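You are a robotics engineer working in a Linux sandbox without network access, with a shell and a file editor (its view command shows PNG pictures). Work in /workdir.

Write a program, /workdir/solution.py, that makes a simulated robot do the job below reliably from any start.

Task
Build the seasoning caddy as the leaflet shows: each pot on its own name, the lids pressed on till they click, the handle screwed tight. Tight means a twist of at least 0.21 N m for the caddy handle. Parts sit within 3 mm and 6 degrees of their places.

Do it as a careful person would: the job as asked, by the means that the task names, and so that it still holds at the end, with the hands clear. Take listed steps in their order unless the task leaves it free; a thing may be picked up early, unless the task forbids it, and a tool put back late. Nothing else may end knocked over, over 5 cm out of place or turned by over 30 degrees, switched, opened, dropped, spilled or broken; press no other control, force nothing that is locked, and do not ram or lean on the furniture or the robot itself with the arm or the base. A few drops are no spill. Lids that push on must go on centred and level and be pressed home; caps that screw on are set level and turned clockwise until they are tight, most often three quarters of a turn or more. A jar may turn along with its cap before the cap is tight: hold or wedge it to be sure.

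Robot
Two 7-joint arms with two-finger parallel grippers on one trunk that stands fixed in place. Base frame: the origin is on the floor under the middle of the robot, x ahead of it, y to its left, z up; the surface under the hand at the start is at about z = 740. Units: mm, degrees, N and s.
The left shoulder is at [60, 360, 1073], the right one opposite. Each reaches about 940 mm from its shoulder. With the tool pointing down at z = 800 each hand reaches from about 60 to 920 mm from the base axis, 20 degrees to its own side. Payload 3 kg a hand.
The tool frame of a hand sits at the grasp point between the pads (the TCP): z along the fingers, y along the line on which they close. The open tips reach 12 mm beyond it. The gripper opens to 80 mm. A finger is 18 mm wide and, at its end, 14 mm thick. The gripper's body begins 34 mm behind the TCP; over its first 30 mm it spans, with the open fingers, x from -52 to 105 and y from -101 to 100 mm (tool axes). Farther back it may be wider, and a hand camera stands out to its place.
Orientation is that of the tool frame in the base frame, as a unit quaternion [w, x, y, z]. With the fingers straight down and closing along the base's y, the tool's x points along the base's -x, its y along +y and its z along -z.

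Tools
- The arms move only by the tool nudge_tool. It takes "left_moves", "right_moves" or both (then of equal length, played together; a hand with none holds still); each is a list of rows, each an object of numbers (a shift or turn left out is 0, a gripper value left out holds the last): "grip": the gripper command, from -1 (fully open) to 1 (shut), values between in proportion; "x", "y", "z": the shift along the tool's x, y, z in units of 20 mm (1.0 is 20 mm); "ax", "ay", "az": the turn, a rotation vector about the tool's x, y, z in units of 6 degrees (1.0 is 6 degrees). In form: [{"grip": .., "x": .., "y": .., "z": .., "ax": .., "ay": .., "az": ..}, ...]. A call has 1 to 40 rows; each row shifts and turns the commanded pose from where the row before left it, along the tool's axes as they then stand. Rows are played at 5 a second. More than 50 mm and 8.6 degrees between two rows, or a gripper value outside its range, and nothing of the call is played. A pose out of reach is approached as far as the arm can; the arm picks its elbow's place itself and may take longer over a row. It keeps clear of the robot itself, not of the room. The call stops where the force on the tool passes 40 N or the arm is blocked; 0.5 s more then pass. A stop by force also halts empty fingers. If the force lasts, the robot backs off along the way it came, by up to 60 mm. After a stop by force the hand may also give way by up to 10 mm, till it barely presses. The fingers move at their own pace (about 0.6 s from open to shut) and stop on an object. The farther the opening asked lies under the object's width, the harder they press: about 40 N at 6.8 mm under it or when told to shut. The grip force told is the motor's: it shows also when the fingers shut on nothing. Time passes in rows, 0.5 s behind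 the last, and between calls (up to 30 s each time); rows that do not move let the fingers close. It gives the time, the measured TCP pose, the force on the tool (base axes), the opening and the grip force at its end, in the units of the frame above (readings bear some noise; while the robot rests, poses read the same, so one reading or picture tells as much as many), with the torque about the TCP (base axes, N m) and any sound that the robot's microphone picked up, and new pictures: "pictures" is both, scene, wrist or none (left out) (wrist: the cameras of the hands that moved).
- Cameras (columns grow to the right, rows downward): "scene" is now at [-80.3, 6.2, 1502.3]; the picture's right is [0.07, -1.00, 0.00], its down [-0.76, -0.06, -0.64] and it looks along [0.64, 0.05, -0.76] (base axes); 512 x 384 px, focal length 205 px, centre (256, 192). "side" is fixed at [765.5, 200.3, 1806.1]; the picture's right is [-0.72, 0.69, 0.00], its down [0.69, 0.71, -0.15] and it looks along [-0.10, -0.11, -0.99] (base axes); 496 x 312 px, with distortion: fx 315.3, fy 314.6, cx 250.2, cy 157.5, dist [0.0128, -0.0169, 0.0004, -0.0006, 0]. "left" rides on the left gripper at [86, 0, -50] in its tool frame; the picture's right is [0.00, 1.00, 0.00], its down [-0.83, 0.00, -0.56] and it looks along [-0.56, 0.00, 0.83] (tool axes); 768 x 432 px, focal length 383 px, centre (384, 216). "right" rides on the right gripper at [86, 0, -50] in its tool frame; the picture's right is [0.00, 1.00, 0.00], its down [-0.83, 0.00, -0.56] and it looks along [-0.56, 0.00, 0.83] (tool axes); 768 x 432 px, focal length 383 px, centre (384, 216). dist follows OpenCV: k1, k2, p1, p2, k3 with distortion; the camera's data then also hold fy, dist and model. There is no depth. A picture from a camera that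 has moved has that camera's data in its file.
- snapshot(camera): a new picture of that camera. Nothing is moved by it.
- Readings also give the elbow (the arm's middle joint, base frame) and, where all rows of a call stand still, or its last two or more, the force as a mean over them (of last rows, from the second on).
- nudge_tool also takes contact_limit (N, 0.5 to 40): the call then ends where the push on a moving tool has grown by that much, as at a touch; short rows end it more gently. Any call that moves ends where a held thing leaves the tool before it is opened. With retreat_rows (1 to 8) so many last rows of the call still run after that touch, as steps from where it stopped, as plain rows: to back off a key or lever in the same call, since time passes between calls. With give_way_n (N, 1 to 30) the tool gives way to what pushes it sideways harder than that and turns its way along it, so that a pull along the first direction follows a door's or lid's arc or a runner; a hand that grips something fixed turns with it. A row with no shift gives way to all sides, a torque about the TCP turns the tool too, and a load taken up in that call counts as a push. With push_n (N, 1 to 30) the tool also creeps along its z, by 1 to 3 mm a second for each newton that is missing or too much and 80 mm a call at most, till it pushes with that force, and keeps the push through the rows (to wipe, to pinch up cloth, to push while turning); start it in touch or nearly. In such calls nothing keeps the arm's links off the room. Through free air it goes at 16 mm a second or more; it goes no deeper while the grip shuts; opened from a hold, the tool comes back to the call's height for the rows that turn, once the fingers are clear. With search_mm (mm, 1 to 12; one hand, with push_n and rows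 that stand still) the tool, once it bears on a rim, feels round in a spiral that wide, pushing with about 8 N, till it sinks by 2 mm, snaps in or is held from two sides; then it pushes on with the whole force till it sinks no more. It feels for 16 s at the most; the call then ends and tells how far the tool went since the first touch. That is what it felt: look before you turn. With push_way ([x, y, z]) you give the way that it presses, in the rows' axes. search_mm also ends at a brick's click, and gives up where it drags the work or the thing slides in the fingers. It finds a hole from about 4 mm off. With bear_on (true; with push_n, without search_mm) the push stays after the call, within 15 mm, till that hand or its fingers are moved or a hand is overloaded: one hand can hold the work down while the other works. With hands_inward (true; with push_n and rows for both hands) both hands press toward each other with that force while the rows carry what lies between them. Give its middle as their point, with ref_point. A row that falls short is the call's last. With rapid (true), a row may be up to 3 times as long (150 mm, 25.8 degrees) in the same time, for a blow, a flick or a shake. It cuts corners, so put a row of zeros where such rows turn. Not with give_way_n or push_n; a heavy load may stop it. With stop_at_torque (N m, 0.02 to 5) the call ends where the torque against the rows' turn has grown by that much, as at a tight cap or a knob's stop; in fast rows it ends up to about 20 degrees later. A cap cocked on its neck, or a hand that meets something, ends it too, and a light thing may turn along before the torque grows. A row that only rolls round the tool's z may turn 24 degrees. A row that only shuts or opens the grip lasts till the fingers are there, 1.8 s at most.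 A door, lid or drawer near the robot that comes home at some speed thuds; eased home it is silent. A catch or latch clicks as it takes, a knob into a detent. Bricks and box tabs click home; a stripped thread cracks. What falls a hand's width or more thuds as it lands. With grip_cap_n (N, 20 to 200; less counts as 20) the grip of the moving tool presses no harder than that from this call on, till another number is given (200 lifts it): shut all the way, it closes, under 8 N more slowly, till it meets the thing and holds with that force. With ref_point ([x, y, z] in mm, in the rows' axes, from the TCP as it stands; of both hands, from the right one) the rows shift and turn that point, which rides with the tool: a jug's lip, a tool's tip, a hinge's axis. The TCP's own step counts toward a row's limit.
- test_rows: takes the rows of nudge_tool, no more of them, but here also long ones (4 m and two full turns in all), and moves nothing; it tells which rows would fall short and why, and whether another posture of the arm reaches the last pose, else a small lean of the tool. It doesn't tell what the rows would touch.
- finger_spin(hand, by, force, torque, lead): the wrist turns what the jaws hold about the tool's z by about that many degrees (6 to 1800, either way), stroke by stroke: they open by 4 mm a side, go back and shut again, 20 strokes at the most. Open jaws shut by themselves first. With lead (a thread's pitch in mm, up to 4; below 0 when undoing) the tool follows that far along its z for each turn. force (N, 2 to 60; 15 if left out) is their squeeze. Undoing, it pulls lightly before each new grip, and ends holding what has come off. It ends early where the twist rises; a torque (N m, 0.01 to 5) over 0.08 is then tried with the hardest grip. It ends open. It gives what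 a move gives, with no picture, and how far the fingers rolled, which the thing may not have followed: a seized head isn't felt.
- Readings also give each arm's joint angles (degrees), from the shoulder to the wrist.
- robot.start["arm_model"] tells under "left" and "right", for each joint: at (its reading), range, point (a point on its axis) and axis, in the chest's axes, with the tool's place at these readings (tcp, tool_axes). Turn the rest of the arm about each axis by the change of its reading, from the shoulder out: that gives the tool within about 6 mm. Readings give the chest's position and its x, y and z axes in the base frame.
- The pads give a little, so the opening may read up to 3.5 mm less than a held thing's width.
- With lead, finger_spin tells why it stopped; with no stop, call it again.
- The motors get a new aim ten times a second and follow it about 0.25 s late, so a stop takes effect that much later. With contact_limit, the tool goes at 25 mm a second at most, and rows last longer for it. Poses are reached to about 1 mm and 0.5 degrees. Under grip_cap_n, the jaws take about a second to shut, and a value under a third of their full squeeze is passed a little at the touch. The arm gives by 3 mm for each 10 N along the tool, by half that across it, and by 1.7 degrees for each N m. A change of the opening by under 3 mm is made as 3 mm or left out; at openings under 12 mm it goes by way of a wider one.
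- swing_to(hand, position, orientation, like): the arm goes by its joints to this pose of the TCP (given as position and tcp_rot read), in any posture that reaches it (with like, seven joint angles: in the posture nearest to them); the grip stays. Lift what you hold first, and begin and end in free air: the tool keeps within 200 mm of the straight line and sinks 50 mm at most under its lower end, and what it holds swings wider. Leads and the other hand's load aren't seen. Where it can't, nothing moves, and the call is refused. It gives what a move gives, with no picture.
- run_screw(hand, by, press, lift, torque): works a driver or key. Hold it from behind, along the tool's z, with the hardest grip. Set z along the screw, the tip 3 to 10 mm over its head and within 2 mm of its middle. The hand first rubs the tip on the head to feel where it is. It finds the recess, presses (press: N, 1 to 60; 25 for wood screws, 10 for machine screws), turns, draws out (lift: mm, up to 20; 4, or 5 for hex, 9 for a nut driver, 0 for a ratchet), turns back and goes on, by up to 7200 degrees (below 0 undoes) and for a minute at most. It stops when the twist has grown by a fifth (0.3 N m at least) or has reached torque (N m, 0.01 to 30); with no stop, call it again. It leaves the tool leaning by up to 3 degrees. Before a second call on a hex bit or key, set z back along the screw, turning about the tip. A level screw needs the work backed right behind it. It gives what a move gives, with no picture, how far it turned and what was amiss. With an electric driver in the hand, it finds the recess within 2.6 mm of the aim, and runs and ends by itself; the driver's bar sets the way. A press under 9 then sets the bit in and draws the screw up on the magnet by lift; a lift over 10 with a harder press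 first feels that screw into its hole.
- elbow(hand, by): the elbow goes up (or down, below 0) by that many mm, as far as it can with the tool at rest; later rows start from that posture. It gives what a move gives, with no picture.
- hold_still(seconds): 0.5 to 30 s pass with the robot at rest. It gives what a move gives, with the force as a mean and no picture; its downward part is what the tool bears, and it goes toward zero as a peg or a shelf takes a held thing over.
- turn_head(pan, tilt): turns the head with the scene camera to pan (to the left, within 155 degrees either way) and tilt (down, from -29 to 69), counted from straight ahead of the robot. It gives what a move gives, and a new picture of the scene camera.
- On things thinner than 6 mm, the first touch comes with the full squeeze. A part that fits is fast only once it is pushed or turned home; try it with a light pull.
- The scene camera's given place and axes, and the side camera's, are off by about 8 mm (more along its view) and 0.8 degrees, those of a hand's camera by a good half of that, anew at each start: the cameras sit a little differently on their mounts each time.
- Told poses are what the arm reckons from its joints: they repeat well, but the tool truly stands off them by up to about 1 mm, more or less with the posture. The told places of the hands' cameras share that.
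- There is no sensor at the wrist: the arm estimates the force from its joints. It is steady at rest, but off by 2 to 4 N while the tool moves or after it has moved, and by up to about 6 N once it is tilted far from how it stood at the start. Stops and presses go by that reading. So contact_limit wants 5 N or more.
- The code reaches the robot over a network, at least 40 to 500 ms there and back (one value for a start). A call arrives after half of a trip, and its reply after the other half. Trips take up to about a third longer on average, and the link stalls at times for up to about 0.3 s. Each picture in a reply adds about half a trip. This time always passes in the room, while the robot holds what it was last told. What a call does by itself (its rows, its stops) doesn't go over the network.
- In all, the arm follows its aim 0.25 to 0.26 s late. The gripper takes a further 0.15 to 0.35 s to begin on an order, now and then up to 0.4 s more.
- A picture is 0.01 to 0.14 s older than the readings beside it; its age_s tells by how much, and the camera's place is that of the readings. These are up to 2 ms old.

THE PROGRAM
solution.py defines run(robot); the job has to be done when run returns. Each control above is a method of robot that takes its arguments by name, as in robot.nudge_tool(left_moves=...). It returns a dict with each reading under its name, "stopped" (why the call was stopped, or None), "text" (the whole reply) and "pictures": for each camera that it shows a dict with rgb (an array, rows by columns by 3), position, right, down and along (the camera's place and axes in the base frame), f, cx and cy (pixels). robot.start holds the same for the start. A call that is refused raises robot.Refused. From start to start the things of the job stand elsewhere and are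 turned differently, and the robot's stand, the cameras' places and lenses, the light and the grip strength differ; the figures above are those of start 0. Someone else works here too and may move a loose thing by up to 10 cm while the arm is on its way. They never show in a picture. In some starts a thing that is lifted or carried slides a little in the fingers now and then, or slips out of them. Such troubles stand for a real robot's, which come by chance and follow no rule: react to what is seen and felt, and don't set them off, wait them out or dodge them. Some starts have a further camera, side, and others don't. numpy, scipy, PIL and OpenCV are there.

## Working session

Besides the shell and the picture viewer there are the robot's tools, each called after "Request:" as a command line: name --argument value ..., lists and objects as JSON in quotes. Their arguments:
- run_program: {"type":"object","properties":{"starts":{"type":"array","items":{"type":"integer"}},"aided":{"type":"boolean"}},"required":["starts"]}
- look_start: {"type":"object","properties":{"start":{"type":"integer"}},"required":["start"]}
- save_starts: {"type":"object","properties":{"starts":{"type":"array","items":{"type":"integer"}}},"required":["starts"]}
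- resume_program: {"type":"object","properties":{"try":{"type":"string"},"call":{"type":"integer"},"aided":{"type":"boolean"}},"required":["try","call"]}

Start 0 reads:
time_s: 0.0
left_position: [494.3, 308.2, 1004.3]
left_tcp_rot: [-0.001, 0.0, 1.0, 0.0]
left_contact_force: [0.0, 0.0, 0.0]
left_moment: [0.0, 0.0, 0.0]
left_finger_gap: 80.0
left_finger_force: 0.0
left_joint angles: [2.0, -13.8, 4.7, 144.5, 1.5, 49.3, 5.7]
left_elbow: [63.9, 352.9, 1399.3]
right_position: [628.0, -156.8, 982.3]
right_tcp_rot: [0.0, 0.0, 1.0, 0.0]
right_contact_force: [0.0, 0.0, 0.0]
right_moment: [0.0, 0.0, 0.0]
right_finger_gap: 80.0
right_finger_force: 0.1
right_joint angles: [14.3, 14.8, 5.6, 112.8, -1.8, 52.5, 20.9]
right_elbow: [212.9, -312.0, 1357.8]
chest position: [0.1, 0.0, 1072.9]
chest axes: [[1.0, 0.0, 0.0], [0.0, 1.0, 0.0], [0.0, 0.0, 1.0]]
head pan, tilt: [4.2, 49.8]
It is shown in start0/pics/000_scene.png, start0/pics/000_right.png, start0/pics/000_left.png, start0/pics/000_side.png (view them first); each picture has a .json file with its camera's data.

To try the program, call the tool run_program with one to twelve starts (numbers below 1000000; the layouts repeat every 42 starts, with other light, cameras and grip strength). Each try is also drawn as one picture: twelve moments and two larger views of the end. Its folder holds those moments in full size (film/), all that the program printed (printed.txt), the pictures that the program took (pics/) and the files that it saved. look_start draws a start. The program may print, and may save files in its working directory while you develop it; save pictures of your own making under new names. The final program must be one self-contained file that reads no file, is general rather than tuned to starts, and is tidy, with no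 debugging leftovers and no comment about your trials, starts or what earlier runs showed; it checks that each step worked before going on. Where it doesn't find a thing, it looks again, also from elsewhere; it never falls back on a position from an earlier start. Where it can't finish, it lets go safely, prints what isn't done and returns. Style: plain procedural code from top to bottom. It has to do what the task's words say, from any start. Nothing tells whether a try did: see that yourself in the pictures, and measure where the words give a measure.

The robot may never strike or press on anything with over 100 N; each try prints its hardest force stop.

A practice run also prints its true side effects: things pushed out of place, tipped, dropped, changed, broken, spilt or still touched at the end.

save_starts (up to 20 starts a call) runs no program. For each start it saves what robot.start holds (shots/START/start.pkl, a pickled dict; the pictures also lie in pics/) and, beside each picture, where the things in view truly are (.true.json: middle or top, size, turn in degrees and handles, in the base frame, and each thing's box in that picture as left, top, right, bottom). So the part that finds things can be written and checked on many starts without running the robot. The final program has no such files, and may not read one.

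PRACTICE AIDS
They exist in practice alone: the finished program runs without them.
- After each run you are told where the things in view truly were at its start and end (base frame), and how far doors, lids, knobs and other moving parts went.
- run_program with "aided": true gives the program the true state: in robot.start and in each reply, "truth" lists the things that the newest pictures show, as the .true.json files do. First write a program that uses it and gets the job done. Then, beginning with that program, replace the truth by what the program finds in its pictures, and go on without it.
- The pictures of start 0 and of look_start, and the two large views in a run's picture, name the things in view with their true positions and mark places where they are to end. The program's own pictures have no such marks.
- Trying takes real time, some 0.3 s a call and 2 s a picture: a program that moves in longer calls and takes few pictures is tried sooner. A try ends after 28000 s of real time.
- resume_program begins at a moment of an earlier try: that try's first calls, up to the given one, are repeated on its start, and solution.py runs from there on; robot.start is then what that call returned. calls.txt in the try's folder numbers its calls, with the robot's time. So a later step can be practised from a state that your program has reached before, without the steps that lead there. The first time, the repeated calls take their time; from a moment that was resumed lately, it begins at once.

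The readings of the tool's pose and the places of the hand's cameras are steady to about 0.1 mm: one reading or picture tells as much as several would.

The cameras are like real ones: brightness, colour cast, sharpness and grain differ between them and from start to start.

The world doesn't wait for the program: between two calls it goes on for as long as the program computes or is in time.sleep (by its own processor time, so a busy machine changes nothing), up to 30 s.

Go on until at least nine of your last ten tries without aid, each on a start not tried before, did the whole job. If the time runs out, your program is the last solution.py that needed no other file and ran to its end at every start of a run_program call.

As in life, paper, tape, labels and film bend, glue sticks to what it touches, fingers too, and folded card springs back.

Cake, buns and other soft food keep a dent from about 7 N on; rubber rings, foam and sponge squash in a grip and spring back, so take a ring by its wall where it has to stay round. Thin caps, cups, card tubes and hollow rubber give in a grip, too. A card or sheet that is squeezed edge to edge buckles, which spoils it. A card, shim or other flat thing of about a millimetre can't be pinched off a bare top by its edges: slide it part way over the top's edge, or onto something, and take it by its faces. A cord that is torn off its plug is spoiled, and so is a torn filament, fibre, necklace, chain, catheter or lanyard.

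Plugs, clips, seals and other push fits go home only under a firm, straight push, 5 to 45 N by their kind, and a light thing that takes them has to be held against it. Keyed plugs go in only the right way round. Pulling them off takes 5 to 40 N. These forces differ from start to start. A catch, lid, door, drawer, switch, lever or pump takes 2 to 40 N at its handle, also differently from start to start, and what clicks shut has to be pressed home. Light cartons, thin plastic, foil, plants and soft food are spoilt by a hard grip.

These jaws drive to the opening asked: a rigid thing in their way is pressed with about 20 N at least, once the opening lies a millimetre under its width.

```bash
cd /workdir; ls -laR . | head -50; for f in start0/pics/*.json; do echo $f; cat $f; echo; done; nproc; free -g; python3 -c "import cv2, scipy, numpy, PIL; print(cv2.__version__, scipy.__version__, numpy.__version__, PIL.__version__)"; python3 --version
```

```text
.:
total 16
drwxr-xr-x  4 agent agent 4096 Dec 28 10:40 .
drwxr-xr-x 22 root  root  4096 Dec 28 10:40 ..
drwxr-xr-x  2 agent agent 4096 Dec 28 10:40 pics
drwxr-xr-x  3 agent agent 4096 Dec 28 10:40 start0

./pics:
total 8
drwxr-xr-x 2 agent agent 4096 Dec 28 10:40 .
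drwxr-xr-x 4 agent agent 4096 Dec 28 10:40 ..

./start0:
total 12
drwxr-xr-x 3 agent agent 4096 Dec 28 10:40 .
drwxr-xr-x 4 agent agent 4096 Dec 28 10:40 ..
drwxr-xr-x 2 agent agent 4096 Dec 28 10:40 pics

./start0/pics:
total 1388
drwxr-xr-x 2 agent agent   4096 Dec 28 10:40 .
drwxr-xr-x 3 agent agent   4096 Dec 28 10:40 ..
-rw-r--r-- 1 agent agent    193 Jan  1  1970 000_left.json
-rw-r--r-- 1 agent agent 356408 Jan  1  1970 000_left.png
-rw-r--r-- 1 agent agent    192 Jan  1  1970 000_right.json
-rw-r--r-- 1 agent agent 484481 Jan  1  1970 000_right.png
-rw-r--r-- 1 agent agent    193 Jan  1  1970 000_scene.json
-rw-r--r-- 1 agent agent 294132 Jan  1  1970 000_scene.png
-rw-r--r-- 1 agent agent    275 Jan  1  1970 000_side.json
-rw-r--r-- 1 agent agent 251222 Jan  1  1970 000_side.png
start0/pics/000_left.json
{"position": [408.7, 309.6, 1055.0], "right": [-0.0008, 1.0, 0.0005], "down": [0.8276, 0.0004, 0.5613], "along": [0.5613, 0.0009, -0.8276], "f": 383.2, "cx": 384.0, "cy": 216.0, "age_s": 0.027}
start0/pics/000_right.json
{"position": [540.9, -156.9, 1031.8], "right": [-0.0006, 1.0, 0.0006], "down": [0.8271, 0.0001, 0.562], "along": [0.562, 0.0008, -0.8271], "f": 383.2, "cx": 384.0, "cy": 216.0, "age_s": 0.053}
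start0/pics/000_scene.json
{"position": [-80.3, 6.2, 1502.3], "right": [0.074, -0.9973, 0.0], "down": [-0.7622, -0.0566, -0.6449], "along": [0.6431, 0.0477, -0.7643], "f": 204.7, "cx": 256.0, "cy": 192.0, "age_s": 0.033}
start0/pics/000_side.json
{"position": [765.5, 200.3, 1806.1], "right": [-0.7202, 0.6937, 0.0], "down": [0.6863, 0.7125, -0.1464], "along": [-0.1016, -0.1055, -0.9892], "f": 315.3, "cx": 250.2, "cy": 157.5, "fy": 314.6, "dist": [0.0128, -0.0169, 0.0004, -0.0006, 0], "model": "radial", "age_s": 0.048}
2
               total        used        free      shared  buff/cache   available
Mem:               3           0           3           0           0           3
Swap:              0           0           0
4.12.0 1.16.1 2.3.5 12.3.0
Python 3.13.15
```

View /workdir/start0/pics/000_scene.png

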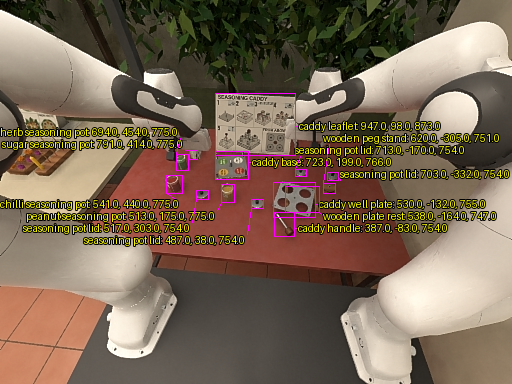

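View /workdir/start0/pics/000_right.png

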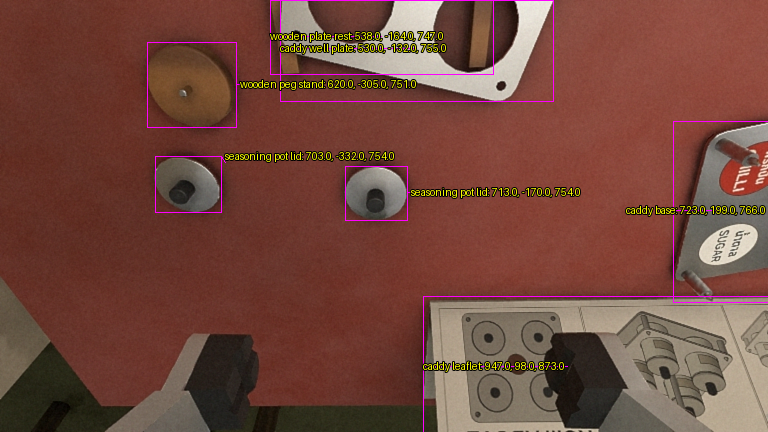

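View /workdir/start0/pics/000_left.png

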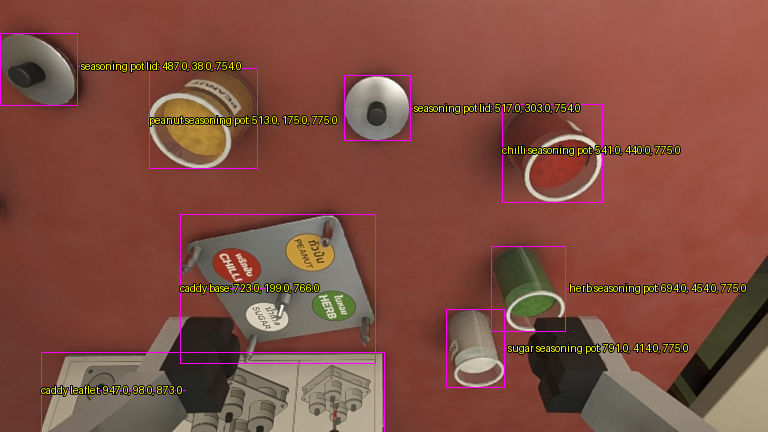

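View /workdir/start0/pics/000_side.png

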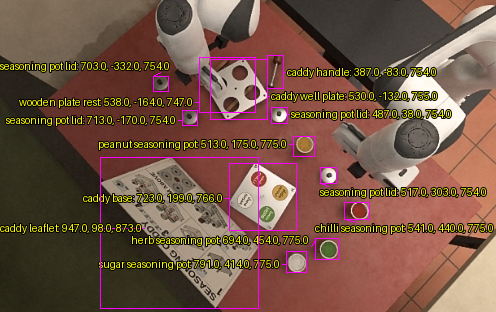

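Request:
save_starts --starts '[0,1,2,3,4,5,6,7,8,9,10,11,12,13,14,15,16,17,18,19]'

```text
shots/0: start.pkl, pics/000_scene.true.json, pics/000_right.true.json, pics/000_left.true.json, pics/000_side.true.json
shots/1: start.pkl, pics/000_scene.true.json, pics/000_right.true.json, pics/000_left.true.json, pics/000_side.true.json
shots/2: start.pkl, pics/000_scene.true.json, pics/000_right.true.json, pics/000_left.true.json, pics/000_side.true.json
shots/3: start.pkl, pics/000_scene.true.json, pics/000_right.true.json, pics/000_left.true.json, pics/000_side.true.json
shots/4: start.pkl, pics/000_scene.true.json, pics/000_right.true.json, pics/000_left.true.json, pics/000_side.true.json
shots/5: start.pkl, pics/000_scene.true.json, pics/000_right.true.json, pics/000_left.true.json, pics/000_side.true.json
shots/6: start.pkl, pics/000_scene.true.json, pics/000_right.true.json, pics/000_left.true.json, pics/000_side.true.json
shots/7: start.pkl, pics/000_scene.true.json, pics/000_right.true.json, pics/000_left.true.json, pics/000_side.true.json
shots/8: start.pkl, pics/000_scene.true.json, pics/000_right.true.json, pics/000_left.true.json, pics/000_side.true.json
shots/9: start.pkl, pics/000_scene.true.json, pics/000_right.true.json, pics/000_left.true.json, pics/000_side.true.json
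shots/10: start.pkl, pics/000_scene.true.json, pics/000_right.true.json, pics/000_left.true.json, pics/000_side.true.json
shots/11: start.pkl, pics/000_scene.true.json, pics/000_right.true.json, pics/000_left.true.json, pics/000_side.true.json
shots/12: start.pkl, pics/000_scene.true.json, pics/000_right.true.json, pics/000_left.true.json, pics/000_side.true.json
shots/13: start.pkl, pics/000_scene.true.json, pics/000_right.true.json, pics/000_left.true.json, pics/000_side.true.json
shots/14: start.pkl, pics/000_scene.true.json, pics/000_right.true.json, pics/000_left.true.json, pics/000_side.true.json
shots/15: start.pkl, pics/000_scene.true.json, pics/000_right.true.json, pics/000_left.true.json, pics/000_side.true.json
shots/16: start.pkl, pics/000_scene.true.json, pics/000_right.true.json, pics/000_left.true.json, pics/000_side.true.json
shots/17: start.pkl, pics/000_scene.true.json, pics/000_right.true.json, pics/000_left.true.json, pics/000_side.true.json
shots/18: start.pkl, pics/000_scene.true.json, pics/000_right.true.json, pics/000_left.true.json, pics/000_side.true.json
shots/19: start.pkl, pics/000_scene.true.json, pics/000_right.true.json, pics/000_left.true.json, pics/000_side.true.json
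```

```bash
cd /workdir; ls shots/0 shots/0/pics; cat shots/0/pics/000_scene.true.json; echo; python3 -c "
import pickle
s=pickle.load(open('shots/0/start.pkl','rb'))
for k,v in s.items():
    if k=='pictures':
        for c,p in v.items(): print(c,{a:(b.shape if hasattr(b,'shape') and b.ndim>1 else b) for a,b in p.items()})
    else: print(k,repr(v))
"
```

```text
shots/0:
pics
start.pkl

shots/0/pics:
000_left.json
000_left.png
000_left.true.json
000_right.json
000_right.png
000_right.true.json
000_scene.json
000_scene.png
000_scene.true.json
000_side.json
000_side.png
000_side.true.json
{"time_s": 0.0, "things": [{"name": "caddy base", "centre": [723.0, 199.0, 766.0], "size": [168.0, 168.0, 52.0], "yaw": 13.0, "tilt": 0, "foot_top_z": [740.0, 792.0], "box": [215, 151, 248, 179]}, {"name": "caddy well plate", "centre": [530.0, -132.0, 755.0], "size": [168.0, 168.0, 3.0], "yaw": -103.0, "tilt": 0, "foot_top_z": [754.0, 757.0], "box": [273, 182, 315, 217]}, {"name": "chilli seasoning pot", "centre": [541.0, 440.0, 775.0], "size": [54.0, 54.0, 70.0], "yaw": -150.0, "tilt": 0, "foot_top_z": [740.0, 810.0], "box": [166, 175, 182, 193]}, {"name": "sugar seasoning pot", "centre": [791.0, 414.0, 775.0], "size": [54.0, 54.0, 70.0], "yaw": 5.0, "tilt": 0, "foot_top_z": [740.0, 810.0], "box": [189, 150, 197, 159]}, {"name": "peanut seasoning pot", "centre": [513.0, 175.0, 775.0], "size": [54.0, 54.0, 70.0], "yaw": -124.0, "tilt": 0, "foot_top_z": [740.0, 810.0], "box": [221, 184, 234, 202]}, {"name": "herb seasoning pot", "centre": [694.0, 454.0, 775.0], "size": [54.0, 54.0, 70.0], "yaw": 140.0, "tilt": 0, "foot_top_z": [740.0, 810.0], "box": [176, 154, 188, 170]}, {"name": "seasoning pot lid", "centre": [517.0, 303.0, 754.0], "size": [54.0, 54.0, 28.0], "yaw": 15.0, "tilt": 0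, "foot_top_z": [740.0, 768.0], "box": [196, 190, 208, 199]}, {"name": "seasoning pot lid", "centre": [487.0, 38.0, 754.0], "size": [54.0, 54.0, 28.0], "yaw": 6.0, "tilt": 0, "foot_top_z": [740.0, 768.0], "box": [251, 199, 263, 208]}, {"name": "seasoning pot lid", "centre": [703.0, -332.0, 754.0], "size": [54.0, 54.0, 28.0], "yaw": 89.0, "tilt": 0, "foot_top_z": [740.0, 768.0], "box": [327, 172, 338, 180]}, {"name": "seasoning pot lid", "centre": [713.0, -170.0, 754.0], "size": [54.0, 54.0, 28.0], "yaw": 39.0, "tilt": 0, "foot_top_z": [740.0, 768.0], "box": [295, 169, 306, 176]}, {"name": "caddy handle", "centre": [387.0, -83.0, 754.0], "size": [32.0, 32.0, 117.0], "yaw": 106.0, "tilt": 88, "foot_top_z": [734.0, 775.0], "box": [274, 212, 294, 236]}, {"name": "wooden plate rest", "centre": [538.0, -164.0, 747.0], "size": [144.0, 140.0, 14.0], "yaw": -89.0, "tilt": 0, "foot_top_z": [740.0, 754.0], "box": [285, 186, 319, 212]}, {"name": "wooden peg stand", "centre": [620.0, -305.0, 751.0], "size": [60.0, 60.0, 23.0], "yaw": -90.0, "tilt": 0, "foot_top_z": [740.0, 763.0], "box": [323, 183, 335, 193]}, {"name": "caddy leaflet", "centre": [947.0, 98.0, 873.0], "size": [420.0, 193.0, 265.0], "yaw": -89.0, "tilt": 0, "foot_top_z": [740.0, 1005.0], "box": [215, 93, 295, 155]}]}
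stopped None
text 'time_s: 0.0\nleft_position: [494.3, 308.2, 1004.3]\nleft_tcp_rot: [-0.001, 0.0, 1.0, 0.0]\nleft_contact_force: [0.0, 0.0, 0.0]\nleft_moment: [0.0, 0.0, 0.0]\nleft_finger_gap: 80.0\nleft_finger_force: 0.0\nleft_joint angles: [2.0, -13.8, 4.7, 144.5, 1.5, 49.3, 5.7]\nleft_elbow: [63.9, 352.9, 1399.3]\nright_position: [628.0, -156.8, 982.3]\nright_tcp_rot: [0.0, 0.0, 1.0, 0.0]\nright_contact_force: [0.0, 0.0, 0.0]\nright_moment: [0.0, 0.0, 0.0]\nright_finger_gap: 80.0\nright_finger_force: 0.1\nright_joint angles: [14.3, 14.8, 5.6, 112.8, -1.8, 52.5, 20.9]\nright_elbow: [212.9, -312.0, 1357.8]\nchest position: [0.1, 0.0, 1072.9]\nchest axes: [[1.0, 0.0, 0.0], [0.0, 1.0, 0.0], [0.0, 0.0, 1.0]]\nhead pan, tilt: [4.2, 49.8]'
time_s 0.0
left_position [494.3, 308.2, 1004.3]
left_tcp_rot [-0.001, 0.0, 1.0, 0.0]
left_contact_force [0.0, 0.0, 0.0]
left_moment [0.0, 0.0, 0.0]
left_finger_gap 80.0
left_finger_force 0.0
left_joint angles [2.0, -13.8, 4.7, 144.5, 1.5, 49.3, 5.7]
left_elbow [63.9, 352.9, 1399.3]
right_position [628.0, -156.8, 982.3]
right_tcp_rot [0.0, 0.0, 1.0, 0.0]
right_contact_force [0.0, 0.0, 0.0]
right_moment [0.0, 0.0, 0.0]
right_finger_gap 80.0
right_finger_force 0.1
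right_joint angles [14.3, 14.8, 5.6, 112.8, -1.8, 52.5, 20.9]
right_elbow [212.9, -312.0, 1357.8]
chest position [0.1, 0.0, 1072.9]
chest axes [[1.0, 0.0, 0.0], [0.0, 1.0, 0.0], [0.0, 0.0, 1.0]]
head pan, tilt [4.2, 49.8]
scene {'position': array([ -80.3,    6.2, 1502.3]), 'right': array([ 0.074 , -0.9973,  0.    ]), 'down': array([-0.7622, -0.0566, -0.6449]), 'along': array([ 0.6431,  0.0477, -0.7643]), 'f': 204.7, 'cx': 256.0, 'cy': 192.0, 'age_s': 0.033, 'rgb': (384, 512, 3)}
right {'position': array([ 540.9, -156.9, 1031.8]), 'right': array([-6.e-04,  1.e+00,  6.e-04]), 'down': array([8.271e-01, 1.000e-04, 5.620e-01]), 'along': array([ 5.620e-01,  8.000e-04, -8.271e-01]), 'f': 383.2, 'cx': 384.0, 'cy': 216.0, 'age_s': 0.053, 'rgb': (432, 768, 3)}
left {'position': array([ 408.7,  309.6, 1055. ]), 'right': array([-8.e-04,  1.e+00,  5.e-04]), 'down': array([8.276e-01, 4.000e-04, 5.613e-01]), 'along': array([ 0.5613,  0.0009, -0.8276]), 'f': 383.2, 'cx': 384.0, 'cy': 216.0, 'age_s': 0.027, 'rgb': (432, 768, 3)}
side {'position': array([ 765.5,  200.3, 1806.1]), 'right': array([-0.7202,  0.6937,  0.    ]), 'down': array([ 0.6863,  0.7125, -0.1464]), 'along': array([-0.1016, -0.1055, -0.9892]), 'f': 315.3, 'cx': 250.2, 'cy': 157.5, 'fy': 314.6, 'dist': array([ 0.0128, -0.0169,  0.0004, -0.0006,  0.    ]), 'model': 'radial', 'age_s': 0.048, 'rgb': (312, 496, 3)}
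arm_model {'left': {'at': [2.03, -13.82, 4.74, 144.53, 1.51, 49.31, 5.67], 'range': [[-164.0, 164.0], [-99.0, 99.0], [-164.0, 164.0], [6.0, 174.0], [-164.0, 164.0], [-33.0, 179.0], [-209.0, 119.0]], 'point': [[60.0, 360.0, 0.0], [60.0, 360.0, 0.0], [-15.4, 362.7, 306.9], [64.1, 353.0, 326.5], [407.0, 316.9, 138.4], [407.0, 316.9, 138.4], [494.5, 308.2, 31.3]], 'axis': [[0.0, 0.0, -1.0], [0.0355, 0.9994, 0.0], [0.2387, -0.0085, -0.971], [0.1155, 0.9931, 0.0197], [-0.754, 0.0747, 0.6526], [0.0984, 0.9951, -0.0003], [0.0009, 0.0002, 1.0]], 'slides': [False, False, False, False, False, False, False], 'tcp': [494.4, 308.2, -68.7], 'tool_axes': [[-1.0, -0.0005, 0.0009], [-0.0005, 1.0, -0.0002], [-0.0009, -0.0002, -1.0]]}, 'right': {'at': [14.34, 14.8, 5.65, 112.78, -1.83, 52.52, 20.89], 'range': [[-164.0, 164.0], [-99.0, 99.0], [-164.0, 164.0], [6.0, 174.0], [-164.0, 164.0], [-33.0, 179.0], [-209.0, 119.0]], 'point': [[60.0, -360.0, 0.0], [60.0, -360.0, 0.0], [138.2, -340.0, 305.5], [213.1, -312.5, 284.5], [545.5, -188.3, 116.2], [545.5, -188.3, 116.2], [627.7, -156.9, 9.2]], 'axis': [[0.0, 0.0, 1.0], [-0.2477, 0.9688, 0.0], [0.2475, 0.0633, 0.9668], [-0.3387, 0.9406, 0.0251], [0.7411, 0.2831, -0.6087], [-0.3571, 0.9341, -0.0003], [-0.0001, -0.0003, -1.0]], 'slides': [False, False, False, False, False, False, False], 'tcp': [627.7, -156.9, -90.8], 'tool_axes': [[-1.0, -0.0005, 0.0001], [-0.0005, 1.0, -0.0003], [-0.0001, -0.0003, -1.0]]}}
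```

Request:
save_starts --starts '[20,21,22,23,24,25,26,27,28,29,30,31,32,33,34,35,36,37,38,39]'

```text
shots/20: start.pkl, pics/000_scene.true.json, pics/000_right.true.json, pics/000_left.true.json, pics/000_side.true.json
shots/21: start.pkl, pics/000_scene.true.json, pics/000_right.true.json, pics/000_left.true.json, pics/000_side.true.json
shots/22: start.pkl, pics/000_scene.true.json, pics/000_right.true.json, pics/000_left.true.json, pics/000_side.true.json
shots/23: start.pkl, pics/000_scene.true.json, pics/000_right.true.json, pics/000_left.true.json, pics/000_side.true.json
shots/24: start.pkl, pics/000_scene.true.json, pics/000_right.true.json, pics/000_left.true.json, pics/000_side.true.json
shots/25: start.pkl, pics/000_scene.true.json, pics/000_right.true.json, pics/000_left.true.json, pics/000_side.true.json
shots/26: start.pkl, pics/000_scene.true.json, pics/000_right.true.json, pics/000_left.true.json, pics/000_side.true.json
shots/27: start.pkl, pics/000_scene.true.json, pics/000_right.true.json, pics/000_left.true.json, pics/000_side.true.json
shots/28: start.pkl, pics/000_scene.true.json, pics/000_right.true.json, pics/000_left.true.json, pics/000_side.true.json
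shots/29: start.pkl, pics/000_scene.true.json, pics/000_right.true.json, pics/000_left.true.json, pics/000_side.true.json
shots/30: start.pkl, pics/000_scene.true.json, pics/000_right.true.json, pics/000_left.true.json, pics/000_side.true.json
shots/31: start.pkl, pics/000_scene.true.json, pics/000_right.true.json, pics/000_left.true.json, pics/000_side.true.json
shots/32: start.pkl, pics/000_scene.true.json, pics/000_right.true.json, pics/000_left.true.json, pics/000_side.true.json
shots/33: start.pkl, pics/000_scene.true.json, pics/000_right.true.json, pics/000_left.true.json, pics/000_side.true.json
shots/34: start.pkl, pics/000_scene.true.json, pics/000_right.true.json, pics/000_left.true.json, pics/000_side.true.json
shots/35: start.pkl, pics/000_scene.true.json, pics/000_right.true.json, pics/000_left.true.json, pics/000_side.true.json
shots/36: start.pkl, pics/000_scene.true.json, pics/000_right.true.json, pics/000_left.true.json, pics/000_side.true.json
shots/37: start.pkl, pics/000_scene.true.json, pics/000_right.true.json, pics/000_left.true.json, pics/000_side.true.json
shots/38: start.pkl, pics/000_scene.true.json, pics/000_right.true.json, pics/000_left.true.json, pics/000_side.true.json
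shots/39: start.pkl, pics/000_scene.true.json, pics/000_right.true.json, pics/000_left.true.json, pics/000_side.true.json
```

Request:
save_starts --starts '[40,41,42,43,84]'

```text
shots/40: start.pkl, pics/000_scene.true.json, pics/000_right.true.json, pics/000_left.true.json, pics/000_side.true.json
shots/41: start.pkl, pics/000_scene.true.json, pics/000_right.true.json, pics/000_left.true.json, pics/000_side.true.json
shots/42: start.pkl, pics/000_scene.true.json, pics/000_right.true.json, pics/000_left.true.json, pics/000_side.true.json
shots/43: start.pkl, pics/000_scene.true.json, pics/000_right.true.json, pics/000_left.true.json, pics/000_side.true.json
shots/84: start.pkl, pics/000_scene.true.json, pics/000_right.true.json, pics/000_left.true.json, pics/000_side.true.json
```

```bash
cd /workdir; mkdir -p dev; cat > dev/ov.py <<'E'
import json,pickle,glob,numpy as np
for s in range(40):
    th={}
    st=pickle.load(open(f'shots/{s}/start.pkl','rb'))
    al=[]
    for f in glob.glob(f'shots/{s}/pics/*.true.json'):
        for t in json.load(open(f))['things']:
            k=(t['name'],tuple(t['centre']))
            if k not in th: th[k]=t
    print(s,list(st['pictures']),st['left_position'],st['right_position'],st['head pan, tilt'] if 'head pan, tilt' in st else '')
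    print('   ','; '.join(f"{k[0].replace('seasoning ','').replace('caddy ','').replace('wooden ','')} {[int(x) for x in k[1]]} y{int(t['yaw'])}" for k,t in sorted(th.items())))
E
python3 dev/ov.py
```

```text
0 ['scene', 'right', 'left', 'side'] [494.3, 308.2, 1004.3] [628.0, -156.8, 982.3] [4.2, 49.8]
    base [723, 199, 766] y13; handle [387, -83, 754] y106; leaflet [947, 98, 873] y-89; well plate [530, -132, 755] y-103; chilli pot [541, 440, 775] y-150; herb pot [694, 454, 775] y140; peanut pot [513, 175, 775] y-124; pot lid [487, 38, 754] y6; pot lid [517, 303, 754] y15; pot lid [703, -332, 754] y89; pot lid [713, -170, 754] y39; sugar pot [791, 414, 775] y5; peg stand [620, -305, 751] y-90; plate rest [538, -164, 747] y-89
1 ['scene', 'right', 'left', 'side'] [525.8, 178.9, 1020.2] [524.6, -256.3, 1064.9] [-1.7, 47.4]
    base [507, 41, 766] y-162; handle [738, -462, 754] y125; well plate [683, -265, 755] y-91; chilli pot [737, 235, 775] y-59; herb pot [681, -25, 775] y100; peanut pot [491, 203, 775] y-59; pot lid [545, -196, 754] y10; pot lid [615, 261, 754] y-159; pot lid [666, -127, 754] y91; pot lid [714, -554, 754] y147; sugar pot [795, 96, 775] y-77; peg stand [620, -455, 751] y-90; plate rest [683, -265, 747] y-91
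2 ['scene', 'right', 'left', 'side'] [558.3, 344.5, 1028.3] [552.0, -184.6, 980.3] [3.3, 48.6]
    base [496, 19, 766] y-67; handle [674, -143, 760] y172; well plate [760, -302, 741] y-1; chilli pot [798, 272, 775] y67; herb pot [689, 107, 775] y-97; peanut pot [590, 243, 775] y104; pot lid [461, 209, 754] y-160; pot lid [711, 23, 754] y-31; pot lid [733, -79, 754] y120; pot lid [779, 129, 754] y-65; sugar pot [577, 328, 775] y-81; peg stand [620, -355, 751] y-90; plate rest [615, -210, 747] y-97
3 ['scene', 'right', 'left', 'side'] [554.6, 280.2, 991.2] [576.9, -284.4, 1049.8] [-5.1, 49.0]
    base [718, 4, 766] y124; handle [704, -419, 759] y37; well plate [642, -216, 755] y-89; chilli pot [737, 175, 775] y-107; herb pot [556, 194, 775] y-81; peanut pot [819, 382, 775] y125; pot lid [435, 134, 754] y-155; pot lid [523, -68, 754] y-67; pot lid [692, 371, 754] y170; pot lid [785, -177, 754] y20; sugar pot [730, 274, 775] y-107; peg stand [683, -370, 751] y-94; plate rest [642, -216, 747] y-89
4 ['scene', 'right', 'left', 'side'] [475.5, 288.7, 986.1] [625.1, -147.2, 1067.4] [4.1, 50.4]
    base [656, 193, 766] y-95; handle [642, -341, 754] y-93; well plate [439, -111, 741] y0; chilli pot [738, 375, 775] y121; herb pot [645, 551, 775] y-143; peanut pot [563, 32, 775] y69; pot lid [475, 146, 754] y167; pot lid [486, -274, 754] y77; pot lid [567, 349, 754] y75; pot lid [715, 9, 754] y177; sugar pot [791, 270, 775] y176; peg stand [620, -255, 751] y-90; plate rest [630, -120, 747] y-90
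5 ['scene', 'right', 'left', 'side'] [570.2, 373.6, 1077.0] [633.5, -232.3, 1000.4] [0.4, 48.9]
    base [693, 103, 766] y99; handle [560, -421, 754] y167; leaflet [910, 16, 873] y-90; well plate [478, 5, 741] y92; chilli pot [588, 471, 775] y-133; herb pot [696, 466, 775] y54; peanut pot [465, 329, 775] y84; pot lid [474, 140, 754] y-172; pot lid [497, 227, 754] y-89; pot lid [748, -348, 754] y-107; pot lid [753, -236, 754] y-89; sugar pot [683, 334, 775] y60; peg stand [621, -340, 751] y-113; plate rest [630, -170, 747] y-90
6 ['scene', 'right', 'left', 'side'] [528.8, 210.6, 1077.2] [490.9, -186.8, 1011.9] [-0.8, 45.2]
    base [741, -34, 766] y83; handle [799, -418, 754] y28; well plate [680, -270, 755] y-90; chilli pot [690, 131, 775] y119; herb pot [832, 362, 775] y88; peanut pot [550, 82, 775] y14; pot lid [559, -5, 754] y93; pot lid [581, -115, 754] y-160; pot lid [592, 220, 754] y99; pot lid [923, -313, 754] y173; sugar pot [758, 240, 775] y-84; peg stand [670, -405, 751] y-90; plate rest [680, -270, 747] y-90
7 ['scene', 'right', 'left', 'side'] [554.6, 194.2, 1078.0] [613.5, -210.4, 1081.6] [5.4, 46.7]
    base [720, 19, 766] y-79; handle [651, -149, 755] y-166; well plate [680, -270, 755] y-90; chilli pot [742, 252, 775] y159; herb pot [683, 364, 775] y95; peanut pot [643, 265, 775] y-122; pot lid [526, -104, 754] y-7; pot lid [541, -194, 754] y-179; pot lid [817, -189, 754] y-104; pot lid [852, -400, 754] y-58; sugar pot [526, 75, 775] y19; peg stand [670, -405, 751] y-90; plate rest [680, -270, 747] y-90
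8 ['scene', 'right', 'left', 'side'] [499.8, 296.4, 1077.0] [619.8, -131.8, 1066.1] [2.0, 48.6]
    base [587, 31, 766] y112; handle [808, -430, 754] y-80; leaflet [954, 30, 873] y-90; well plate [609, -193, 752] y99; chilli pot [713, 460, 775] y121; herb pot [755, 227, 775] y162; peanut pot [617, 196, 775] y40; pot lid [441, 391, 754] y-46; pot lid [612, 294, 754] y166; pot lid [784, 23, 754] y156; pot lid [837, -255, 754] y-24; sugar pot [799, 317, 775] y99; peg stand [725, -370, 751] y-111; plate rest [684, -218, 747] y-90
9 ['scene', 'right', 'left', 'side'] [515.9, 222.0, 980.4] [545.2, -219.2, 1081.8] [4.5, 50.1]
    base [791, -71, 766] y86; handle [779, -231, 754] y10; well plate [429, -151, 741] y124; chilli pot [617, 401, 775] y154; herb pot [630, -8, 775] y-70; peanut pot [549, 239, 775] y-68; pot lid [623, -99, 754] y4; pot lid [655, 225, 754] y-83; pot lid [768, 185, 754] y141; pot lid [885, -421, 754] y-81; sugar pot [788, 80, 775] y52; peg stand [670, -405, 751] y-90; plate rest [680, -270, 747] y-90
10 ['scene', 'right', 'left', 'side'] [406.8, 318.6, 1048.1] [405.8, -60.4, 1050.6] [0.3, 51.5]
    base [670, 130, 766] y-90; handle [481, -342, 754] y147; well plate [424, 59, 741] y10; chilli pot [713, 418, 775] y95; herb pot [570, 451, 775] y-2; peanut pot [575, 364, 775] y-124; pot lid [358, 382, 754] y75; pot lid [580, 272, 754] y-37; pot lid [747, -23, 754] y79; pot lid [889, -245, 754] y-33; sugar pot [702, 289, 775] y-40; peg stand [500, -252, 751] y-52; plate rest [630, -120, 747] y-90
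11 ['scene', 'right', 'left', 'side'] [665.2, 163.1, 1041.2] [604.2, -317.6, 1063.3] [-3.2, 49.5]
    base [701, -10, 766] y-75; handle [538, -469, 754] y-165; leaflet [935, -11, 873] y-89; well plate [536, -241, 755] y-89; chilli pot [730, 266, 775] y-81; herb pot [481, 60, 775] y67; peanut pot [494, -58, 775] y115; pot lid [404, 227, 754] y-104; pot lid [691, 168, 754] y-39; pot lid [761, -347, 754] y-96; pot lid [766, -227, 754] y167; sugar pot [725, 384, 775] y156; peg stand [573, -440, 751] y-92; plate rest [594, -236, 747] y-83
12 ['scene', 'right', 'left', 'side'] [624.6, 194.7, 1077.5] [505.4, -229.5, 1039.2] [-3.8, 49.1]
    base [630, -83, 766] y-85; handle [842, -425, 754] y-78; well plate [608, -298, 755] y73; chilli pot [784, 282, 775] y72; herb pot [697, 183, 775] y99; peanut pot [786, 93, 775] y151; pot lid [447, -33, 754] y173; pot lid [569, 324, 754] y-39; pot lid [766, -228, 754] y161; pot lid [789, -27, 754] y-56; sugar pot [404, 122, 775] y25; peg stand [620, -455, 751] y-90; plate rest [630, -320, 747] y-90
13 ['scene', 'right', 'left', 'side'] [519.9, 136.8, 1072.5] [518.0, -191.9, 1021.2] [-6.2, 47.2]
    base [678, -2, 766] y162; handle [528, -444, 754] y167; well plate [541, -220, 755] y9; chilli pot [380, 180, 775] y-169; herb pot [792, 355, 775] y113; peanut pot [525, 216, 775] y-94; pot lid [481, 115, 754] y140; pot lid [637, 352, 754] y144; pot lid [770, -342, 754] y4; pot lid [931, -324, 754] y163; sugar pot [743, 205, 775] y128; peg stand [620, -405, 751] y-90; plate rest [514, -245, 747] y-84
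14 ['scene', 'right', 'left', 'side'] [507.3, 200.3, 1087.0] [585.4, -254.4, 1011.1] [2.4, 45.7]
    base [674, 22, 766] y-90; handle [730, -430, 754] y-3; well plate [617, -193, 755] y-72; chilli pot [897, 314, 775] y-88; herb pot [599, 389, 775] y159; peanut pot [472, 90, 775] y141; pot lid [584, 241, 754] y-133; pot lid [770, 181, 754] y120; pot lid [788, -167, 754] y-170; pot lid [800, -360, 754] y28; sugar pot [521, -37, 775] y165; peg stand [671, -353, 751] y-103; plate rest [630, -220, 747] y-90
15 ['scene', 'right', 'left', 'side'] [583.9, 281.1, 1061.3] [360.2, -653.6, 1032.9] [-7.2, 42.3]
    base [784, -78, 766] y75; handle [778, -413, 754] y24; well plate [482, -283, 741] y73; chilli pot [851, 302, 775] y-73; herb pot [471, 95, 775] y-133; peanut pot [581, 87, 775] y-4; pot lid [609, 357, 754] y98; pot lid [658, 203, 754] y-101; pot lid [839, -257, 754] y-77; pot lid [929, -376, 754] y-104; sugar pot [671, 82, 775] y-24
16 ['scene', 'right', 'left', 'side'] [591.7, 229.3, 1017.9] [643.5, -242.7, 1077.2] [4.1, 48.8]
    base [715, -30, 766] y29; handle [533, -227, 754] y165; well plate [712, -262, 755] y-86; chilli pot [609, 158, 775] y27; herb pot [423, 38, 775] y-100; peanut pot [702, 179, 775] y-109; pot lid [520, 64, 754] y-178; pot lid [551, -137, 754] y-176; pot lid [559, 298, 754] y158; pot lid [903, -358, 754] y-142; sugar pot [873, 309, 775] y157; peg stand [670, -405, 751] y-90; plate rest [712, -262, 747] y-86
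17 ['scene', 'right', 'left', 'side'] [626.7, 176.4, 1000.7] [490.6, -234.2, 1006.3] [-8.0, 48.8]
    base [666, -78, 766] y-90; handle [680, -501, 754] y-42; leaflet [954, -70, 873] y-90; well plate [611, -307, 755] y108; chilli pot [677, 291, 775] y-171; herb pot [428, 129, 775] y-67; peanut pot [805, -87, 775] y121; pot lid [540, 253, 754] y-17; pot lid [555, 85, 754] y117; pot lid [788, -254, 754] y-67; pot lid [804, -399, 754] y76; sugar pot [706, 96, 775] y139; peg stand [573, -471, 751] y-79; plate rest [630, -320, 747] y-90
18 ['scene', 'right', 'left', 'side'] [529.8, 318.2, 1071.9] [584.1, -207.3, 1078.7] [-0.3, 46.0]
    base [552, -33, 766] y-85; handle [490, -203, 754] y-173; well plate [823, -379, 741] y93; chilli pot [936, 320, 775] y154; herb pot [637, 156, 775] y115; peanut pot [748, 221, 775] y16; pot lid [457, 305, 754] y-94; pot lid [709, 316, 754] y-121; pot lid [765, 49, 754] y28; pot lid [814, -235, 754] y157; sugar pot [523, 214, 775] y-132; peg stand [620, -355, 751] y-90; plate rest [630, -220, 747] y-90
19 ['scene', 'right', 'left', 'side'] [545.1, 280.4, 1071.1] [594.4, -116.4, 1085.5] [0.5, 44.8]
    base [664, 91, 766] y-89; handle [821, -208, 754] y-78; well plate [558, -111, 741] y-83; chilli pot [875, 363, 775] y69; herb pot [752, 317, 775] y-96; peanut pot [489, 130, 775] y145; pot lid [492, 35, 754] y-60; pot lid [492, 306, 754] y-46; pot lid [754, -284, 754] y-150; pot lid [804, 109, 754] y-59; sugar pot [633, 262, 775] y-64; peg stand [620, -305, 751] y-90; plate rest [744, -113, 747] y-94
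20 ['scene', 'right', 'left', 'side'] [595.4, 364.7, 1043.0] [478.1, -80.1, 1058.7] [-0.2, 47.0]
    base [670, 80, 766] y-90; handle [612, -17, 754] y-89; well plate [815, -266, 741] y10; chilli pot [848, 369, 775] y-102; herb pot [718, 258, 775] y30; peanut pot [498, 27, 775] y-65; pot lid [479, 139, 754] y47; pot lid [690, 341, 754] y84; pot lid [790, -100, 754] y19; pot lid [801, 7, 754] y-164; sugar pot [604, 296, 775] y-114; peg stand [620, -305, 751] y-90; plate rest [607, -174, 747] y-100
21 ['scene', 'right', 'left', 'side'] [492.3, 307.9, 1012.7] [518.0, -67.0, 1010.1] [3.9, 49.7]
    base [668, 122, 766] y-90; handle [796, -54, 754] y4; well plate [425, -10, 741] y61; chilli pot [720, 341, 775] y104; herb pot [759, 441, 775] y-4; peanut pot [545, 407, 775] y161; pot lid [463, 162, 754] y-109; pot lid [592, 283, 754] y-66; pot lid [734, -307, 754] y119; pot lid [876, -152, 754] y4; sugar pot [801, 202, 775] y96; peg stand [620, -255, 751] y-90; plate rest [630, -120, 747] y-90
22 ['scene', 'right', 'left', 'side'] [638.8, 167.8, 1066.8] [588.8, -296.8, 998.7] [-9.3, 47.3]
    base [566, -102, 766] y9; handle [687, -549, 754] y-36; leaflet [944, -93, 873] y-92; well plate [623, -318, 755] y-92; chilli pot [767, -18, 775] y177; herb pot [565, 194, 775] y-67; peanut pot [796, 209, 775] y43; pot lid [466, 125, 754] y6; pot lid [611, 95, 754] y-74; pot lid [747, -479, 754] y-135; pot lid [770, -144, 754] y-108; sugar pot [689, 108, 775] y92; peg stand [620, -455, 751] y-90; plate rest [623, -318, 747] y-92
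23 ['scene', 'right', 'left', 'side'] [559.1, 321.3, 1068.6] [502.0, -137.0, 1034.7] [5.8, 45.2]
    base [801, 42, 766] y-84; handle [799, -276, 754] y94; well plate [684, -168, 755] y-89; chilli pot [607, 78, 775] y-10; herb pot [640, 180, 775] y88; peanut pot [716, 437, 775] y157; pot lid [511, 29, 754] y148; pot lid [607, -22, 754] y-22; pot lid [831, 362, 754] y-48; pot lid [848, -231, 754] y159; sugar pot [757, 261, 775] y80; peg stand [715, -350, 751] y-71; plate rest [684, -168, 747] y-89
24 ['scene', 'right', 'left', 'side'] [580.5, 298.8, 979.1] [647.5, -239.7, 1048.9] [-9.0, 47.9]
    base [650, -77, 766] y-88; handle [624, -499, 754] y-37; leaflet [954, -20, 873] y-90; well plate [577, -275, 755] y-2; chilli pot [789, 237, 775] y-71; herb pot [492, 33, 775] y14; peanut pot [672, 195, 775] y-169; pot lid [489, 174, 754] y-37; pot lid [562, 267, 754] y-119; pot lid [792, -108, 754] y-41; pot lid [853, -300, 754] y56; sugar pot [631, 91, 775] y-40; peg stand [599, -431, 751] y-85; plate rest [630, -270, 747] y-90
25 ['scene', 'right', 'left', 'side'] [572.5, 292.1, 1044.4] [486.2, -233.4, 993.6] [1.6, 48.1]
    base [670, 30, 766] y-90; handle [449, -325, 754] y-101; well plate [735, -157, 751] y87; chilli pot [747, 200, 775] y-81; herb pot [726, 359, 775] y160; peanut pot [495, 159, 775] y-80; pot lid [502, -115, 754] y137; pot lid [609, 207, 754] y-169; pot lid [643, 358, 754] y166; pot lid [805, 25, 754] y51; sugar pot [544, 336, 775] y18; peg stand [461, -268, 751] y-51; plate rest [630, -220, 747] y-90
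26 ['scene', 'right', 'left', 'side'] [620.9, 216.3, 999.5] [564.6, -267.2, 1026.9] [-4.1, 45.9]
    base [753, -37, 766] y-58; handle [874, -379, 754] y-44; well plate [636, -263, 755] y-176; chilli pot [901, 271, 775] y-57; herb pot [751, 136, 775] y141; peanut pot [536, 268, 775] y124; pot lid [531, 26, 754] y73; pot lid [580, -75, 754] y85; pot lid [601, 145, 754] y-120; pot lid [815, -249, 754] y43; sugar pot [802, 341, 775] y50; peg stand [670, -405, 751] y-90; plate rest [680, -270, 747] y-90
27 ['scene', 'right', 'left', 'side'] [567.5, 309.2, 1046.5] [532.1, -135.9, 1014.8] [3.3, 45.6]
    base [720, 80, 766] y-90; handle [612, -345, 754] y176; well plate [634, -123, 754] y103; chilli pot [783, 312, 775] y-53; herb pot [695, 439, 775] y130; peanut pot [687, 266, 775] y-99; pot lid [542, 329, 754] y-6; pot lid [563, 208, 754] y-119; pot lid [814, -150, 754] y-56; pot lid [907, -215, 754] y-17; sugar pot [833, 216, 775] y-171; peg stand [682, -311, 751] y-84; plate rest [678, -171, 747] y-93
28 ['scene', 'right', 'left', 'side'] [550.6, 274.3, 986.8] [540.9, -205.4, 1045.6] [-2.4, 46.9]
    base [729, 59, 766] y96; handle [594, -431, 754] y-88; well plate [469, -145, 741] y70; chilli pot [618, 232, 775] y155; herb pot [477, 51, 775] y-122; peanut pot [771, 230, 775] y-49; pot lid [546, 343, 754] y-170; pot lid [568, 51, 754] y-34; pot lid [812, -261, 754] y139; pot lid [939, -318, 754] y-74; sugar pot [834, -124, 775] y-176; peg stand [637, -386, 751] y-114; plate rest [680, -220, 747] y-90
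29 ['scene', 'right', 'left', 'side'] [630.0, 288.9, 1026.1] [548.3, -266.5, 1045.3] [-2.8, 48.5]
    base [478, 32, 766] y90; handle [459, -257, 762] y-171; well plate [587, -284, 755] y-86; chilli pot [766, -95, 775] y71; herb pot [660, -40, 775] y147; peanut pot [445, -139, 775] y-123; pot lid [593, -128, 754] y-75; pot lid [682, 96, 754] y-32; pot lid [692, 351, 754] y-75; pot lid [728, -199, 754] y-66; sugar pot [699, 236, 775] y-110; peg stand [620, -455, 751] y-90; plate rest [587, -284, 747] y-86
30 ['scene', 'right', 'left', 'side'] [601.9, 175.5, 1061.9] [624.7, -225.6, 1024.0] [-1.5, 46.6]
    base [748, -36, 766] y85; handle [759, -491, 754] y-75; well plate [763, -270, 755] y-86; chilli pot [643, 318, 775] y26; herb pot [738, 356, 775] y131; peanut pot [840, 182, 775] y-15; pot lid [519, 84, 754] y-103; pot lid [553, -300, 754] y71; pot lid [580, -121, 754] y-71; pot lid [849, 388, 754] y137; sugar pot [892, -9, 775] y-64; peg stand [720, -405, 751] y-90; plate rest [763, -270, 747] y-86
31 ['scene', 'right', 'left', 'side'] [528.4, 249.9, 1019.8] [570.9, -246.4, 1038.2] [-5.0, 47.1]
    base [664, -76, 766] y-90; handle [818, -240, 754] y1; well plate [589, -284, 754] y104; chilli pot [769, 259, 775] y147; herb pot [664, 109, 775] y-86; peanut pot [481, 60, 775] y89; pot lid [516, -82, 754] y-25; pot lid [551, 203, 754] y-164; pot lid [784, -421, 754] y3; pot lid [802, -123, 754] y96; sugar pot [595, 297, 775] y146; peg stand [620, -455, 751] y-90; plate rest [619, -323, 747] y-83
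32 ['scene', 'right', 'left', 'side'] [573.0, 275.3, 987.3] [544.3, -270.8, 1070.9] [5.9, 50.8]
    base [641, 35, 766] y77; handle [778, -370, 754] y-7; well plate [507, -191, 755] y82; chilli pot [790, 55, 775] y97; herb pot [643, 376, 775] y53; peanut pot [747, 337, 775] y152; pot lid [456, 73, 754] y-114; pot lid [660, 223, 754] y-82; pot lid [696, -255, 754] y-52; pot lid [762, -135, 754] y2; sugar pot [472, 189, 775] y178; peg stand [620, -355, 751] y-90; plate rest [570, -221, 747] y-91
33 ['scene', 'right', 'left', 'side'] [512.4, 327.7, 1080.7] [480.9, -64.2, 1033.4] [3.7, 45.7]
    base [710, 142, 766] y-91; handle [789, -256, 754] y-3; well plate [555, -109, 750] y1; chilli pot [879, 448, 775] y32; herb pot [638, 334, 775] y57; peanut pot [530, 231, 775] y109; pot lid [772, -3, 754] y-7; pot lid [775, 398, 754] y-35; pot lid [827, 292, 754] y99; pot lid [911, -160, 754] y-88; sugar pot [731, 301, 775] y134; peg stand [670, -255, 751] y-90; plate rest [680, -120, 747] y-90
34 ['scene', 'right', 'left', 'side'] [538.0, 283.8, 1002.2] [565.7, -201.9, 1051.7] [-1.7, 47.4]
    base [723, 0, 766] y-92; handle [746, -492, 754] y-87; well plate [634, -198, 755] y-89; chilli pot [833, 258, 775] y116; herb pot [562, 304, 775] y-110; peanut pot [461, 194, 775] y10; pot lid [464, -101, 754] y-6; pot lid [742, 229, 754] y-176; pot lid [783, -162, 754] y-130; pot lid [805, 148, 754] y-100; sugar pot [535, 44, 775] y-88; peg stand [729, -433, 751] y-55; plate rest [625, -261, 747] y-98
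35 ['scene', 'right', 'left', 'side'] [526.6, 235.3, 1029.4] [495.9, -249.7, 1076.2] [-1.7, 48.1]
    base [696, 33, 766] y-88; handle [802, -233, 754] y3; well plate [441, -142, 741] y114; chilli pot [514, 167, 775] y130; herb pot [814, 400, 775] y-164; peanut pot [447, 310, 775] y179; pot lid [533, 39, 754] y-117; pot lid [661, 191, 754] y-141; pot lid [807, -384, 754] y12; pot lid [879, -206, 754] y-127; sugar pot [676, 365, 775] y-2; peg stand [620, -355, 751] y-90; plate rest [729, -157, 747] y-96
36 ['scene', 'right', 'left', 'side'] [580.9, 196.7, 1067.2] [453.1, -241.4, 1025.0] [-2.6, 48.8]
    base [531, 8, 766] y-114; handle [543, -374, 754] y23; well plate [630, -220, 755] y-90; chilli pot [655, 378, 775] y-68; herb pot [483, 195, 775] y58; peanut pot [722, 239, 775] y-94; pot lid [615, 226, 754] y59; pot lid [748, -21, 754] y124; pot lid [757, -368, 754] y162; pot lid [777, -229, 754] y40; sugar pot [874, 308, 775] y-37; peg stand [620, -355, 751] y-90; plate rest [630, -220, 747] y-90
37 ['scene', 'right', 'left', 'side'] [471.2, 204.7, 980.8] [477.0, -261.3, 1048.8] [10.6, 39.6]
    base [682, 5, 766] y168; handle [751, -358, 754] y67; well plate [586, -218, 755] y-91; chilli pot [724, 282, 775] y40; herb pot [590, 394, 775] y117; peanut pot [503, 6, 775] y120; pot lid [597, 175, 754] y-120; pot lid [735, 155, 754] y19; pot lid [740, -248, 754] y109; pot lid [741, -171, 754] y89; sugar pot [458, 300, 775] y-112; peg stand [666, -381, 751] y-86; plate rest [586, -218, 747] y-91
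38 ['scene', 'right', 'left', 'side'] [496.1, 236.2, 1036.9] [598.4, -199.6, 979.6] [-1.2, 49.5]
    base [480, 87, 766] y-137; handle [599, -351, 754] y-132; well plate [563, -151, 755] y-101; chilli pot [670, 310, 775] y46; herb pot [785, 150, 775] y144; peanut pot [731, 23, 775] y-74; pot lid [680, 155, 754] y68; pot lid [766, -234, 754] y166; pot lid [821, -29, 754] y-124; pot lid [864, 469, 754] y63; sugar pot [766, 274, 775] y45; peg stand [638, -323, 751] y-117; plate rest [610, -159, 747] y-98
39 ['scene', 'right', 'left', 'side'] [532.2, 194.0, 1082.6] [537.7, -195.2, 1049.5] [-0.7, 46.2]
    base [564, 5, 766] y-4; handle [722, -454, 754] y-98; well plate [618, -213, 755] y-85; chilli pot [796, 316, 775] y141; herb pot [659, 300, 775] y-136; peanut pot [793, 147, 775] y-129; pot lid [498, 326, 754] y54; pot lid [524, 205, 754] y91; pot lid [750, -71, 754] y-169; pot lid [899, -224, 754] y18; sugar pot [694, 183, 775] y139; peg stand [674, -400, 751] y-67; plate rest [618, -213, 747] y-85
```

```bash
cd /workdir; cat > dev/mont.py <<'E'
import sys,pickle,numpy as np,cv2
def mont(ims,cols,out,scale=1):
    h=max(i.shape[0] for i in ims); w=max(i.shape[1] for i in ims)
    rows=(len(ims)+cols-1)//cols
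    M=np.zeros((rows*h,cols*w,3),np.uint8)
    for k,i in enumerate(ims):
        M[(k//cols)*h:(k//cols)*h+i.shape[0],(k%cols)*w:(k%cols)*w+i.shape[1]]=i
    if scale!=1: M=cv2.resize(M,None,fx=scale,fy=scale,interpolation=cv2.INTER_AREA if scale<1 else cv2.INTER_CUBIC)
    cv2.imwrite(out,M)
if __name__=='__main__':
    cam=sys.argv[1]; ss=[int(x) for x in sys.argv[2].split(',')]
    ims=[]
    for s in ss:
        st=pickle.load(open(f'shots/{s}/start.pkl','rb'))
        im=st['pictures'][cam]['rgb'][:,:,::-1].copy()
        cv2.putText(im,str(s),(5,20),0,0.7,(0,255,255),2)
        ims.append(im)
    mont(ims,int(sys.argv[3]),'dev/m.png')
E
python3 dev/mont.py side 1,2,3,4,5,6,7,8,9,10,11,25,27,29,31,33 4; cp dev/m.png dev/m1.png; python3 dev/mont.py scene 0,1,2,3,5,8,15,24,37 3
```

```text
(no output)
```

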